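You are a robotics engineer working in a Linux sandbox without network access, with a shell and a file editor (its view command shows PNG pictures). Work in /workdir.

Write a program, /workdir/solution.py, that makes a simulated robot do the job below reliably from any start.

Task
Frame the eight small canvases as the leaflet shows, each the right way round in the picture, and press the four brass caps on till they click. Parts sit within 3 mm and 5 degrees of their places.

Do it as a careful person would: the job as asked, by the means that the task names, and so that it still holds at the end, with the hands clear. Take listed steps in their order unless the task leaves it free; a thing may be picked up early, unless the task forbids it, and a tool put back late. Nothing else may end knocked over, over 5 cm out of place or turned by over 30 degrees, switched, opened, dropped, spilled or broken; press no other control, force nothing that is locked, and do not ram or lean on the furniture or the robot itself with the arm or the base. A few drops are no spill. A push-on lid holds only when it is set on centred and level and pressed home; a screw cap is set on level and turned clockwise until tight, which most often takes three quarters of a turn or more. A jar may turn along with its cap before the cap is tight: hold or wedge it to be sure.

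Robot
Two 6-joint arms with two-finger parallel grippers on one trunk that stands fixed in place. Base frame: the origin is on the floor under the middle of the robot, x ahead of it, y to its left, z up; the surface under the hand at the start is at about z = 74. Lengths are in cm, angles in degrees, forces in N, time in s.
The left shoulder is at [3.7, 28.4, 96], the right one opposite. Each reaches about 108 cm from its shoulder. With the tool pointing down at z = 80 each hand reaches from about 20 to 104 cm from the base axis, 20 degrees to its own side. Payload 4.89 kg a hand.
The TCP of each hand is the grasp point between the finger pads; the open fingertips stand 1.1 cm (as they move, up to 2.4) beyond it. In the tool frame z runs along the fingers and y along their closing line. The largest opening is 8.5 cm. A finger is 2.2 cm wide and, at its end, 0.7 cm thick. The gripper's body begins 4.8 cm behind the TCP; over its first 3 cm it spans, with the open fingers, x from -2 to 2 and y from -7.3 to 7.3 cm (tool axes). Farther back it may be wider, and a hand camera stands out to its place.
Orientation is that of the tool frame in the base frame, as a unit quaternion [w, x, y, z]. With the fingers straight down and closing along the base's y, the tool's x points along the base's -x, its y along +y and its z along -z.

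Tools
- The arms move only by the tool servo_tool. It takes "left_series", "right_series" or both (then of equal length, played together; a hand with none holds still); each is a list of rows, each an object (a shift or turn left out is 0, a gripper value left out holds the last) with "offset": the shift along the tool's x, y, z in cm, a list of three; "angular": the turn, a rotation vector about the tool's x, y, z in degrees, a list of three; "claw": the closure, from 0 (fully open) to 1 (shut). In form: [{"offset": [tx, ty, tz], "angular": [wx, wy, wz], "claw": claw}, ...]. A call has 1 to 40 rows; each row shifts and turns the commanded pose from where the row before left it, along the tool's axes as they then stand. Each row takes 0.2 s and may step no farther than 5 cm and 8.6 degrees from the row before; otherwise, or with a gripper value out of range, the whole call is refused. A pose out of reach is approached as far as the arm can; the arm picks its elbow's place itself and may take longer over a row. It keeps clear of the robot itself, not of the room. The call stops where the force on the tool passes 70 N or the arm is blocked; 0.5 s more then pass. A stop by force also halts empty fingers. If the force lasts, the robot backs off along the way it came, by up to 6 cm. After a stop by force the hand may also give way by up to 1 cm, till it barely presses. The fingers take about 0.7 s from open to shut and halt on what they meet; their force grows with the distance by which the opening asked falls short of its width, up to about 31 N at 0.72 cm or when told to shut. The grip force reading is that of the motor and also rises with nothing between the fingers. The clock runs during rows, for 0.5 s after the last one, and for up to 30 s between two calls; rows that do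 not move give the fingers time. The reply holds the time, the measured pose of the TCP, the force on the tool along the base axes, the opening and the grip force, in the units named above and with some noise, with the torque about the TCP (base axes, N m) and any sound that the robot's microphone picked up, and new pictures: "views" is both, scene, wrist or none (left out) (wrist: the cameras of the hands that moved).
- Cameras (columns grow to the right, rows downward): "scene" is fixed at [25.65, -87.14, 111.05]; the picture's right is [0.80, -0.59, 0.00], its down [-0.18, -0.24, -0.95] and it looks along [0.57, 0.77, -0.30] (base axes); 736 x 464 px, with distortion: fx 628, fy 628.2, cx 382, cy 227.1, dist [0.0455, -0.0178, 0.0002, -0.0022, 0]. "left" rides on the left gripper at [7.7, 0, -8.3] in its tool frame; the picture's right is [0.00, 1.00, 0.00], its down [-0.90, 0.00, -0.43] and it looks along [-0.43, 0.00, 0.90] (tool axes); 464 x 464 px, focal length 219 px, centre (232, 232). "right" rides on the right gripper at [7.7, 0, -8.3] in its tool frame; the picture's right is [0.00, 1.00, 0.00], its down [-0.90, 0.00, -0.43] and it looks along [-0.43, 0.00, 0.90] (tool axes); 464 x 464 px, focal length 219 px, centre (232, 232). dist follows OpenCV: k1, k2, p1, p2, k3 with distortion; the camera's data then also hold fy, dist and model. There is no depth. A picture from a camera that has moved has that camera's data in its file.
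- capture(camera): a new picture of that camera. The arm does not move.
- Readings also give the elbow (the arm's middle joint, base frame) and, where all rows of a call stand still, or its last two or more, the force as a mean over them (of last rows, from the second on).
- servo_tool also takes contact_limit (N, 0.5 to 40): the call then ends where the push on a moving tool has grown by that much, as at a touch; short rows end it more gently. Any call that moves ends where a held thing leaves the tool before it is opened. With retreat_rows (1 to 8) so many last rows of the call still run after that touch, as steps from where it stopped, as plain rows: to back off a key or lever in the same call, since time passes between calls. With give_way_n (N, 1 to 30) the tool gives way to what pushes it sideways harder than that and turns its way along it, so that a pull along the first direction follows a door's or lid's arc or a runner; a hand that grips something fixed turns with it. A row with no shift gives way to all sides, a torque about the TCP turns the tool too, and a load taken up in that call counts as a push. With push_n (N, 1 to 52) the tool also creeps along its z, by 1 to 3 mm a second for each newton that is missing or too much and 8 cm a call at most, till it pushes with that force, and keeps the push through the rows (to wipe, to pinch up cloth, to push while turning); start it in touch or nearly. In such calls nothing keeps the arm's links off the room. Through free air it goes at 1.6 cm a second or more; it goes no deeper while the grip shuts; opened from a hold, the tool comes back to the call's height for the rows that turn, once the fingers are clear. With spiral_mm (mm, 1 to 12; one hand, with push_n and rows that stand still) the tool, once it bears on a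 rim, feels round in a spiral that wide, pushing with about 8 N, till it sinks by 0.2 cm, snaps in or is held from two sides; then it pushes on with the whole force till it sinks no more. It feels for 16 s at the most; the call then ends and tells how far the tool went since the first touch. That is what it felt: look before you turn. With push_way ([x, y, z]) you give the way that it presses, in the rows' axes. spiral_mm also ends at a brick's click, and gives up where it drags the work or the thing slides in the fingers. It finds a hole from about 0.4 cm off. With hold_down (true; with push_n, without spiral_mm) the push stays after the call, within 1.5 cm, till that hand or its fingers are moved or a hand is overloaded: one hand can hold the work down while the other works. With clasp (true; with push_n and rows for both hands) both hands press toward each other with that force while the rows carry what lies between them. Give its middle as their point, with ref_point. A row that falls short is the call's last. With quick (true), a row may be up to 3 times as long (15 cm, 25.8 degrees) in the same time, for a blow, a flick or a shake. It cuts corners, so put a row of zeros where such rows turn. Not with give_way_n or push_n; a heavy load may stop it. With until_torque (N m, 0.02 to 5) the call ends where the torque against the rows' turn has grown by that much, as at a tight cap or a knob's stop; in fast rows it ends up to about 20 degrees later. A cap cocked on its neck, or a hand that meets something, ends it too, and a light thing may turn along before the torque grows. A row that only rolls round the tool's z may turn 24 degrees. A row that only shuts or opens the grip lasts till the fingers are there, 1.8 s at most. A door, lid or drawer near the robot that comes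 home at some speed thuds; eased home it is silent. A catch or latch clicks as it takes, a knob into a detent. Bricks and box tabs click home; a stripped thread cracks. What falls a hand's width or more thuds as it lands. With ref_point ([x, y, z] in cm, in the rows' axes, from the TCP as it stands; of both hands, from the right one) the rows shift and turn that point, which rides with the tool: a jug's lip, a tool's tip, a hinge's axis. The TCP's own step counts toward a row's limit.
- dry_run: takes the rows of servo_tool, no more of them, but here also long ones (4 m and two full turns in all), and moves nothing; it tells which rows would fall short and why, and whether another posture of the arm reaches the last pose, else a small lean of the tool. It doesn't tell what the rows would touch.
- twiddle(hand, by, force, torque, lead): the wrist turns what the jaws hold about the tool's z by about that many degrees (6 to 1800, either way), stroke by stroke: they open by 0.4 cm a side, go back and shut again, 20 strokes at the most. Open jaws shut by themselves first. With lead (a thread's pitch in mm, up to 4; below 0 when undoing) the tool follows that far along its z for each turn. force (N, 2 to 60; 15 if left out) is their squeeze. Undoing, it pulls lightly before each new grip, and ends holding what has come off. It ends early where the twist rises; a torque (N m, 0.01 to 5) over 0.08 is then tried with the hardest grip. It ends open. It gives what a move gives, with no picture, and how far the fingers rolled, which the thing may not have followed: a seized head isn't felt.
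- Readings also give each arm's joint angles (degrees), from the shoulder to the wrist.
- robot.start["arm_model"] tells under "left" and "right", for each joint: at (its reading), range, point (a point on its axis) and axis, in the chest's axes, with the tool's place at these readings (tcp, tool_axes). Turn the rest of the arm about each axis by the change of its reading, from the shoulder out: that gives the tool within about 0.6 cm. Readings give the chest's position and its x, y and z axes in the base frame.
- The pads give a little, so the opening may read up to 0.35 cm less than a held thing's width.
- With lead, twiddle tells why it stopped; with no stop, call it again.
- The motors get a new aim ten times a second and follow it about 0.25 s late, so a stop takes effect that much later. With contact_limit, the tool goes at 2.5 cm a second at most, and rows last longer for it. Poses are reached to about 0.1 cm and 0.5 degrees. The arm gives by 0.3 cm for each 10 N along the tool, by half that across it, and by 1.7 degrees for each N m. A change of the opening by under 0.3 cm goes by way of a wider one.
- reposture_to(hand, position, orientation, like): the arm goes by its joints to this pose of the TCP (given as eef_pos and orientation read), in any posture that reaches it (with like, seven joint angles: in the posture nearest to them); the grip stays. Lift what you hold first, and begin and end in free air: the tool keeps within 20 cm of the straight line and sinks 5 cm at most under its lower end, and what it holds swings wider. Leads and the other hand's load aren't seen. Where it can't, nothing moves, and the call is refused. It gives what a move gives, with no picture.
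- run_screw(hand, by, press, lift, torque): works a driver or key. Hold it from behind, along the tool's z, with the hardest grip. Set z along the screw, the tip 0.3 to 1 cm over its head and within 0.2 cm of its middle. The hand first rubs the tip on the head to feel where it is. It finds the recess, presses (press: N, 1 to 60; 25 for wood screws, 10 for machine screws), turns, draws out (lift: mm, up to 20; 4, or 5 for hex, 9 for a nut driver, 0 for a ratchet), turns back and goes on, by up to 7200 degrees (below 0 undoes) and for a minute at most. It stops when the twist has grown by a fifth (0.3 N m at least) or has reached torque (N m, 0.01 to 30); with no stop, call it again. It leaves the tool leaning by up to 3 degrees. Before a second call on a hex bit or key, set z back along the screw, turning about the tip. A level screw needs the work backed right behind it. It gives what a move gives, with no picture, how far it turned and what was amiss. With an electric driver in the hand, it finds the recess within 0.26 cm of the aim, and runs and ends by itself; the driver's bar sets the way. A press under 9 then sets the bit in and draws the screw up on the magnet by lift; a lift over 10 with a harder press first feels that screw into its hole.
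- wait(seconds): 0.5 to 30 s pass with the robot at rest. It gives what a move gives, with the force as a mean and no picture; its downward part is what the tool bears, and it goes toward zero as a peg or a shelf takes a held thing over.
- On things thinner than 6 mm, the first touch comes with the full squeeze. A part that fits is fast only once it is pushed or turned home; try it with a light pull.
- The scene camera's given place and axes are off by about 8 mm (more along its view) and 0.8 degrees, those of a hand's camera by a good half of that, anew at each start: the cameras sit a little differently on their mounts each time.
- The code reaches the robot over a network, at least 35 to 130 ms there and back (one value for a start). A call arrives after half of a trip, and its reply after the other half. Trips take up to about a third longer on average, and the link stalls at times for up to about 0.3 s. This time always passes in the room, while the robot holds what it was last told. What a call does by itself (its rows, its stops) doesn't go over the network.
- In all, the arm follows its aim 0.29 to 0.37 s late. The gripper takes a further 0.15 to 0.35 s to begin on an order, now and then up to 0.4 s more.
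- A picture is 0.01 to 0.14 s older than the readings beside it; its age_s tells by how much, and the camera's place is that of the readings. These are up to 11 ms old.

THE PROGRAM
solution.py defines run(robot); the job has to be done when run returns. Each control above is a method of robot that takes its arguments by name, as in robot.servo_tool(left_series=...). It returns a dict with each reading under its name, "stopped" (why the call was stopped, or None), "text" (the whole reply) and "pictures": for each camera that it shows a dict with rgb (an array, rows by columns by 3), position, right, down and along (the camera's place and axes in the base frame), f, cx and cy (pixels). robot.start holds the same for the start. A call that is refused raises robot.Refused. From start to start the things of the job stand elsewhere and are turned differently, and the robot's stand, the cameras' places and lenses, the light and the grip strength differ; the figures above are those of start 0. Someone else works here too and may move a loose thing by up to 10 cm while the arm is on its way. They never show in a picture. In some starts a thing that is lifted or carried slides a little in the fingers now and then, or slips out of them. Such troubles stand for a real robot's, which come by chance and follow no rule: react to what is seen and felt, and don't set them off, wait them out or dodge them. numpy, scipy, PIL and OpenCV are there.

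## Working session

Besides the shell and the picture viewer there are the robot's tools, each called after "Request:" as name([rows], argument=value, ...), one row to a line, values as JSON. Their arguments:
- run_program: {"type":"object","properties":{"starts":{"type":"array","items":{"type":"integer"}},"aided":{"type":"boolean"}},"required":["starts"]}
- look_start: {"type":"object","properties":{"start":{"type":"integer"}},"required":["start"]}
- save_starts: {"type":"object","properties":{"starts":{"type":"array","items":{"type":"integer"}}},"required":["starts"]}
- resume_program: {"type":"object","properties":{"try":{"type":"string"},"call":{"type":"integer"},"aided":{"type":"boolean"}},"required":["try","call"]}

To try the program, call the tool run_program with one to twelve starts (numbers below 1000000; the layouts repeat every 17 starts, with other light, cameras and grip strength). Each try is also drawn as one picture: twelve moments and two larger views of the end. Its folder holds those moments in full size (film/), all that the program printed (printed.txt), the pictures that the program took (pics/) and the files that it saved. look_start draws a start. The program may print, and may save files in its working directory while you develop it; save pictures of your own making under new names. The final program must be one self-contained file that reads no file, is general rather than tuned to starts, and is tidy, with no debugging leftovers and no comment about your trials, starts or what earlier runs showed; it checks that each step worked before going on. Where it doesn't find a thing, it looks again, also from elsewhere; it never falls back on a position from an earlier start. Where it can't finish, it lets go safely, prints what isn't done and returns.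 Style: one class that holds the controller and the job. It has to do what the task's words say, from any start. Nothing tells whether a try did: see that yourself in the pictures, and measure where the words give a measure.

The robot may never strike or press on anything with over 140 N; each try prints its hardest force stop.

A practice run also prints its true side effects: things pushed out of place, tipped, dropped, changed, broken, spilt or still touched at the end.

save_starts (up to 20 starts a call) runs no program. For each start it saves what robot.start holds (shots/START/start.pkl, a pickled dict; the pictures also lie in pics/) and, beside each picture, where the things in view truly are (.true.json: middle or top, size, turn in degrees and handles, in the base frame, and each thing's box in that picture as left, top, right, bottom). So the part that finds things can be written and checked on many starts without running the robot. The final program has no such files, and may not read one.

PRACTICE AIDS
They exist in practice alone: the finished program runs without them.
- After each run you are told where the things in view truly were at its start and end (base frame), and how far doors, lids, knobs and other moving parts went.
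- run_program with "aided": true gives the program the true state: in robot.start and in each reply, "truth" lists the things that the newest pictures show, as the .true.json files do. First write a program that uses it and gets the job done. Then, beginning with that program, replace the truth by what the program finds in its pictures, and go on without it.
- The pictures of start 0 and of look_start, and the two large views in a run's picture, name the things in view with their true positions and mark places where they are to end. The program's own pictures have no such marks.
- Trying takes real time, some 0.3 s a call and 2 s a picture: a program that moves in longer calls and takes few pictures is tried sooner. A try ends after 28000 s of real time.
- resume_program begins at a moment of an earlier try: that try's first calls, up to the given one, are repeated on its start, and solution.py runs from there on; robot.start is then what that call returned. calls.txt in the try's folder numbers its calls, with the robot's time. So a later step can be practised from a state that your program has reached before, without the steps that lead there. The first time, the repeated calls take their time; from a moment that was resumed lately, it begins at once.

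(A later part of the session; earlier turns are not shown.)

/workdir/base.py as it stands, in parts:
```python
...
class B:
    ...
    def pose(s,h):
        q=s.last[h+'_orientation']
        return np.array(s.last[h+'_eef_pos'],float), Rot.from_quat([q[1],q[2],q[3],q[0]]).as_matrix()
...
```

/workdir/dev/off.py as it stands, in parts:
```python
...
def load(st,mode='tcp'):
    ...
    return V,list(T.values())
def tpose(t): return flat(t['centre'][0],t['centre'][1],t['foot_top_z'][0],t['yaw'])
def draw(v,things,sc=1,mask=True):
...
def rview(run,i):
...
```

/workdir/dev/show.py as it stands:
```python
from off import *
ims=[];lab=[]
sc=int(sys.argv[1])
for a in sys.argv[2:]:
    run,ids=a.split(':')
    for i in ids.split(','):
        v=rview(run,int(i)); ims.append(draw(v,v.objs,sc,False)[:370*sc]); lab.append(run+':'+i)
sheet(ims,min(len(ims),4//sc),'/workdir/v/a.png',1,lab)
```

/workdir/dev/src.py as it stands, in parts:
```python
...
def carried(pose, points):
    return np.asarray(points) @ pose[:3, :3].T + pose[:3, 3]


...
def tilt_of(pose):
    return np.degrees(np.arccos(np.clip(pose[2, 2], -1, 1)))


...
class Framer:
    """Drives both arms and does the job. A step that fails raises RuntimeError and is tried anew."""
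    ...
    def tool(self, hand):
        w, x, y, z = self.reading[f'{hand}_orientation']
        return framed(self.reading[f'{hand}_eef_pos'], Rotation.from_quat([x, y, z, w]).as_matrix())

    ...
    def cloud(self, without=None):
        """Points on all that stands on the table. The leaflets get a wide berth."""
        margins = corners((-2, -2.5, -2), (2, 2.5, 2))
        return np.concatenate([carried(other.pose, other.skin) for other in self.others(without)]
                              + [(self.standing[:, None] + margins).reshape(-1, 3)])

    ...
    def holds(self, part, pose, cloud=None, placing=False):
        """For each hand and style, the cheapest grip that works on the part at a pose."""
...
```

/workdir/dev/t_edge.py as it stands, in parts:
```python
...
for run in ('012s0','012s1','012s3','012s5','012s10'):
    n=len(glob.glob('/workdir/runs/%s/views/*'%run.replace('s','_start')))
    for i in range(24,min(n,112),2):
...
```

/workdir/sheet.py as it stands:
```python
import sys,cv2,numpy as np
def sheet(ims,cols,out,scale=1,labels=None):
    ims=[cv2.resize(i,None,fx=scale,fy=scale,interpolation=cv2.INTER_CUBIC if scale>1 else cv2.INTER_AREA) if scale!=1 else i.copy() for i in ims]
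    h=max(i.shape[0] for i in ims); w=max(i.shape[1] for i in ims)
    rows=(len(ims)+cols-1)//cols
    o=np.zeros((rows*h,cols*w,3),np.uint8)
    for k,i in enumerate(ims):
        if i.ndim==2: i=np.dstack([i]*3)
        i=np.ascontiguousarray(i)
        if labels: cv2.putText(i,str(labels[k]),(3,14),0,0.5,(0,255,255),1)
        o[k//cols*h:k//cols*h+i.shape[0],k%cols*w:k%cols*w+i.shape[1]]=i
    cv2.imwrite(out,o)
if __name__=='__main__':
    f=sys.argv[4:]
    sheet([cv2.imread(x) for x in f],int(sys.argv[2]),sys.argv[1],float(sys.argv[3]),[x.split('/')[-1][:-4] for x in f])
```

View /workdir/v/a.png

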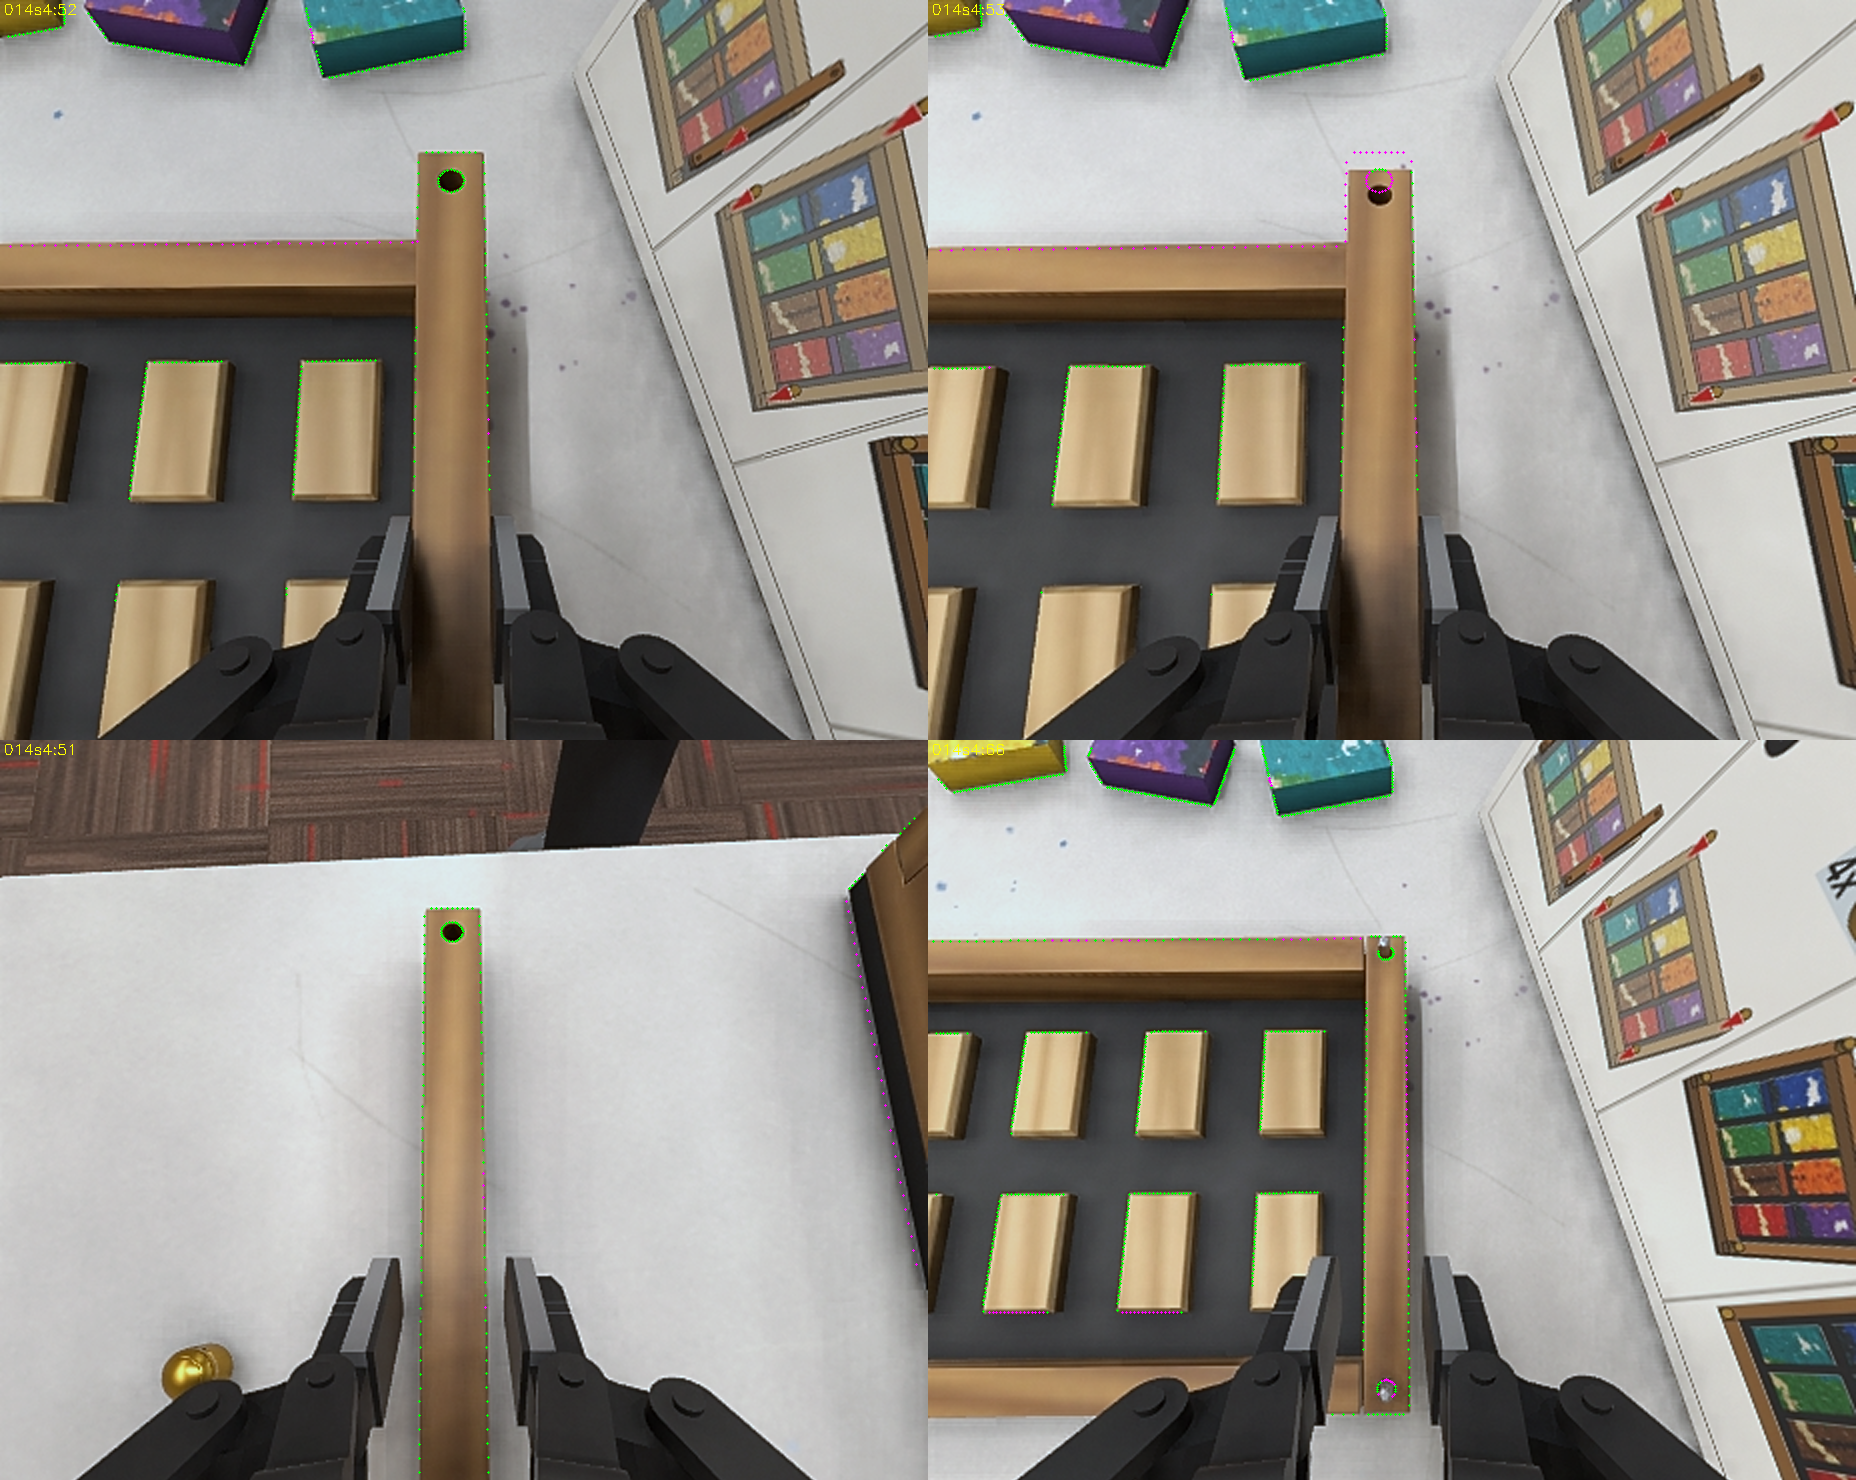

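```bash
cd /workdir/dev; cat > t_held.py <<'E'
from off import *
import glob
for run in sys.argv[1:]:
    n=len(glob.glob('/workdir/runs/%s/views/*'%run.replace('s','_start')))
    last=None
    for i in range(n):
        v=rview(run,i)
        if v.hp is None or v.hp.kind=='canvas' or not v.truth: continue
        p=v.hp; T=[t for t in v.truth if p.name.split()[0] in t['name']]
        if not T: continue
        c=carried(p.pose,(0,0,p.size[2]/2)); t=min(T,key=lambda t:np.linalg.norm(np.array(t['centre'])-c))
        lean=np.degrees(np.arccos(-v.tool[2,2]))
        print(run,i,p.name,'lean %.0f'%lean,'bel',c.round(2),'tilt %.1f'%tilt_of(p.pose),'true',t['centre'],t['foot_top_z'],'tilt',t['tilt'], 'd',((np.array(t['centre'])-c)@p.pose[:3,:3]).round(2))
E
python3 t_held.py 014s4 014s0 | cut -c1-170
```

```text
014s4 27 long rail lean 0 bel [ 79.57 -14.42  80.43] tilt 0.1 true [79.6, -14.4, 80.5] [79.2, 81.7] tilt 0 d [0.03 0.02 0.07]
014s4 28 long rail lean 1 bel [ 79.52 -14.33  80.46] tilt 0.4 true [79.5, -14.3, 80.4] [79.1, 81.7] tilt 1 d [-0.02  0.03 -0.06]
014s4 29 long rail lean 0 bel [ 79.38 -14.47  80.39] tilt 0.0 true [79.3, -14.5, 80.3] [79.0, 81.6] tilt 0 d [-0.08 -0.03 -0.09]
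014s4 30 long rail lean 0 bel [ 79.53 -14.4   80.38] tilt 0.0 true [79.5, -14.4, 80.3] [79.1, 81.6] tilt 0 d [-0.03  0.   -0.08]
014s4 31 long rail lean 0 bel [ 79.51 -14.34  80.31] tilt 0.0 true [79.4, -14.4, 80.3] [79.1, 81.5] tilt 0 d [-0.11 -0.06 -0.01]
014s4 32 long rail lean 0 bel [ 79.5 -14.3  80.4] tilt 0.0 true [79.5, -14.3, 80.3] [79.1, 81.5] tilt 0 d [-0.  -0.  -0.1]
014s4 33 long rail lean 0 bel [ 79.48 -14.27  80.34] tilt 0.0 true [79.4, -14.3, 80.3] [79.1, 81.5] tilt 0 d [-0.08 -0.03 -0.04]
014s4 34 long rail lean 0 bel [ 79.44 -14.36  80.45] tilt 0.0 true [79.4, -14.4, 80.4] [79.1, 81.6] tilt 0 d [-0.04 -0.05 -0.05]
014s4 35 long rail lean 0 bel [ 79.39 -14.41  80.35] tilt 0.0 true [79.4, -14.4, 80.3] [79.0, 81.6] tilt 0 d [ 0.01  0.01 -0.05]
014s4 36 long rail lean 0 bel [ 79.44 -14.32  80.45] tilt 0.0 true [79.4, -14.3, 80.4] [79.1, 81.6] tilt 0 d [-0.04  0.02 -0.05]
014s4 37 long rail lean 1 bel [ 79.49 -14.39  80.37] tilt 0.0 true [79.4, -14.4, 80.3] [78.9, 81.6] tilt 1 d [-0.09 -0.01 -0.07]
014s4 38 long rail lean 2 bel [ 79.4  -14.28  80.38] tilt 0.0 true [79.3, -14.3, 80.3] [79.0, 81.5] tilt 0 d [-0.1  -0.02 -0.07]
014s4 39 long rail lean 2 bel [ 79.45 -14.42  80.33] tilt 0.0 true [79.4, -14.4, 80.2] [79.0, 81.5] tilt 0 d [-0.05  0.02 -0.13]
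014s4 40 long rail lean 2 bel [ 79.45 -14.37  80.33] tilt 0.0 true [79.4, -14.4, 80.2] [79.0, 81.5] tilt 0 d [-0.05 -0.03 -0.13]
014s4 44 long rail lean 0 bel [80.6  13.77 80.44] tilt 0.5 true [80.6, 13.8, 80.4] [79.1, 81.7] tilt 1 d [-0.    0.03 -0.04]
014s4 48 short rail lean 0 bel [61.93  0.54 80.38] tilt 0.3 true [61.9, 0.6, 80.4] [79.2, 81.6] tilt 0 d [0.06 0.04 0.02]
014s4 52 short rail lean 36 bel [94.34 -1.07 80.34] tilt 0.2 true [94.3, -1.1, 80.4] [79.2, 81.6] tilt 0 d [-0.03  0.04  0.06]
014s4 53 short rail lean 36 bel [94.4  -0.92 80.38] tilt 0.2 true [94.4, -1.0, 80.4] [78.6, 82.3] tilt 3 d [-0.08 -0.    0.02]
014s4 54 short rail lean 41 bel [94.44 -0.97 80.34] tilt 0.0 true [94.4, -0.8, 79.9] [78.7, 81.1] tilt 0 d [ 0.17  0.05 -0.44]
014s4 55 short rail lean 41 bel [94.44 -0.8  80.39] tilt 0.0 true [94.4, -0.3, 79.9] [78.7, 81.2] tilt 0 d [ 0.5   0.06 -0.49]
014s4 56 short rail lean 41 bel [94.35 -0.75 80.39] tilt 0.0 true [94.3, -0.3, 80.0] [78.7, 81.2] tilt 0 d [ 0.45  0.07 -0.39]
014s4 57 short rail lean 41 bel [94.46 -0.75 80.32] tilt 0.0 true [94.4, -0.3, 79.9] [78.6, 81.2] tilt 1 d [ 0.45  0.08 -0.42]
014s4 58 short rail lean 41 bel [94.39 -0.81 80.27] tilt 0.0 true [94.4, -0.5, 79.9] [78.7, 81.1] tilt 0 d [ 0.31  0.   -0.37]
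014s4 59 short rail lean 41 bel [94.35 -0.82 80.38] tilt 0.0 true [94.3, -0.4, 80.0] [78.7, 81.2] tilt 0 d [ 0.42  0.07 -0.38]
014s4 60 short rail lean 41 bel [ 77.95 -23.99  76.74] tilt 0.0 true [77.5, -23.8, 76.3] [75.0, 77.6] tilt 0 d [ 0.49  0.06 -0.44]
014s4 64 short rail lean 36 bel [94.43 -0.76 80.37] tilt 0.1 true [94.4, -0.8, 80.4] [79.1, 81.7] tilt 1 d [-0.04  0.03  0.03]
014s4 65 short rail lean 36 bel [94.46 -0.81 80.37] tilt 0.0 true [94.4, -0.8, 80.4] [79.1, 81.7] tilt 0 d [0.01 0.06 0.03]
014s4 69 cap lean 18 bel [63.3  13.28 80.06] tilt 0.4 true [63.3, 13.3, 80.1] [79.3, 80.9] tilt 0 d [0.01 0.02 0.04]
014s4 73 cap lean 0 bel [ 62.16 -12.05  79.99] tilt 0.2 true [62.2, -12.0, 80.0] [79.2, 80.8] tilt 0 d [0.05 0.03 0.01]
014s4 77 cap lean 24 bel [ 96.82 -13.46  80.05] tilt 0.5 true [97.9, -17.6, 74.8] [74.0, 75.6] tilt 0 d [ 0.14 -4.32 -5.21]
014s0 27 long rail lean nan bel [64.32 -4.09 80.33] tilt 0.0 true [64.3, -4.1, 80.4] [79.2, 81.6] tilt 0 d [-0.01  0.02  0.07]
014s0 28 long rail lean nan bel [64.17 -4.01 80.43] tilt 0.0 true [64.2, -4.0, 80.5] [79.3, 81.7] tilt 0 d [ 0.   -0.03  0.07]
014s0 29 long rail lean nan bel [64.31 -3.94 80.4 ] tilt 0.0 true [64.3, -4.0, 80.4] [79.2, 81.7] tilt 0 d [-0.06  0.01 -0.  ]
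014s0 30 long rail lean 0 bel [64.32 -4.29 80.3 ] tilt 0.0 true [64.3, -4.3, 80.3] [79.1, 81.6] tilt 0 d [-0.01  0.02  0.  ]
014s0 31 long rail lean nan bel [64.41 -3.97 80.56] tilt 0.0 true [64.4, -4.0, 80.6] [79.3, 81.8] tilt 0 d [-0.03  0.01  0.04]
014s0 32 long rail lean nan bel [64.28 -4.2  80.39] tilt 0.0 true [64.3, -4.2, 80.4] [79.2, 81.6] tilt 0 d [-0.   -0.02  0.01]
014s0 33 long rail lean nan bel [64.29 -4.18 80.37] tilt 0.0 true [64.3, -4.2, 80.4] [79.2, 81.6] tilt 0 d [-0.02 -0.01  0.03]
014s0 34 long rail lean nan bel [64.33 -4.1  80.29] tilt 0.0 true [64.3, -4.1, 80.3] [79.1, 81.5] tilt 0 d [0.   0.03 0.01]
014s0 35 long rail lean 0 bel [64.32 -4.03 80.25] tilt 0.0 true [64.3, -4.0, 80.4] [79.0, 81.7] tilt 1 d [0.03 0.02 0.15]
014s0 36 long rail lean 0 bel [64.21 -4.16 80.36] tilt 0.0 true [64.2, -4.2, 80.5] [79.0, 81.9] tilt 1 d [-0.04  0.01  0.14]
014s0 37 long rail lean 0 bel [64.22 -3.98 80.41] tilt 0.0 true [64.2, -4.0, 80.3] [78.8, 81.9] tilt 1 d [-0.02  0.02 -0.11]
014s0 38 long rail lean 0 bel [64.26 -4.11 80.3 ] tilt 0.0 true [64.3, -4.1, 80.2] [78.5, 81.9] tilt 2 d [ 0.01 -0.04 -0.1 ]
014s0 39 long rail lean nan bel [64.26 -3.88 80.32] tilt 0.0 true [64.3, -3.8, 80.3] [78.7, 81.9] tilt 1 d [ 0.08 -0.04 -0.02]
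014s0 40 long rail lean 0 bel [64.27 -4.11 80.37] tilt 0.0 true [64.3, -4.0, 80.4] [79.1, 81.8] tilt 1 d [ 0.11 -0.04  0.03]
014s0 44 long rail lean 6 bel [91.36 -3.28 80.29] tilt 0.3 true [91.3, -3.3, 80.3] [79.1, 81.6] tilt 0 d [-0.02  0.06  0.01]
014s0 45 long rail lean 6 bel [91.36 -3.33 80.39] tilt 0.0 true [91.4, -3.3, 80.4] [79.2, 81.7] tilt 0 d [ 0.03 -0.04  0.01]
014s0 49 short rail lean nan bel [ 79.02 -21.58  80.56] tilt 0.0 true [79.0, -21.6, 80.6] [79.4, 81.8] tilt 0 d [0.02 0.02 0.04]
014s0 50 short rail lean nan bel [ 78.89 -21.6   80.31] tilt 0.0 true [78.9, -21.6, 80.3] [78.8, 81.8] tilt 1 d [-0.01  0.   -0.01]
014s0 54 short rail lean nan bel [77.83 14.43 80.43] tilt 0.0 true [77.8, 14.4, 80.4] [79.2, 81.6] tilt 0 d [-0.03 -0.03 -0.03]
014s0 55 short rail lean 0 bel [77.79 14.33 80.42] tilt 0.3 true [77.8, 14.3, 80.4] [79.2, 81.7] tilt 0 d [ 0.01 -0.03 -0.02]
014s0 59 cap lean 0 bel [65.11 13.2  79.96] tilt 0.2 true [65.1, 13.2, 80.0] [79.1, 80.8] tilt 0 d [-0.    0.01  0.04]
014s0 63 cap lean 42 bel [ 66.29 -21.31  80.  ] tilt 0.1 true [66.3, -21.3, 80.0] [79.2, 80.8] tilt 0 d [-0.   -0.01  0.  ]/workdir/dev/t_held.py:12: RuntimeWarning: invalid value encountered in arccos
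  lean=np.degrees(np.arccos(-v.tool[2,2]))
```

```bash
cd /workdir/dev; cat > t_cap.py <<'E'
from off import *
S=pickle.load(open('/workdir/runs/014_start0/stock.pkl','rb'))
f=Framer.__new__(Framer); vars(f).update(S)
for p in f.parts[:12]: p.pose=None
for p in f.parts[12:]:
    print(p.pose[:2,3], 'free',len(f.holds(p,p.pose)), 'with cloud',len(f.holds(p,p.pose,f.cloud(p))), 'nearest standing', np.sort(np.linalg.norm(f.standing[:,:2]-p.pose[:2,3],axis=1))[:5])
print(f.standing[np.argsort(np.linalg.norm(f.standing[:,:2]-f.parts[14].pose[:2,3],axis=1))[:12]])
E
python3 t_cap.py; python3 show.py 2 014s3:53,54 014s4:84,77
```

```text
[ 88.075 -42.158] free 12 with cloud 12 nearest standing [21.999 22.236 22.313 22.379 22.521]
[109.012 -34.291] free 3 with cloud 1 nearest standing [5.683 5.752 5.952 6.901 7.004]
[70.842 23.719] free 23 with cloud 23 nearest standing [35.88  36.151 36.266 36.83  37.685]
[100.962 -41.126] free 9 with cloud 9 nearest standing [14.726 14.998 15.024 15.045 15.047]
[[105.228  13.471  77.934]
 [105.406  13.122  77.972]
 [105.359  12.593  78.141]
 [105.964  12.632  79.104]
 [105.866   9.809  78.423]
 [105.531   8.619  78.197]
 [106.465  10.469  79.389]
 [105.801   8.081  78.311]
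 [105.564   6.937  78.755]
 [106.723   9.369  80.107]
 [104.657   4.982  77.005]
 [106.694   9.064  80.219]]
```

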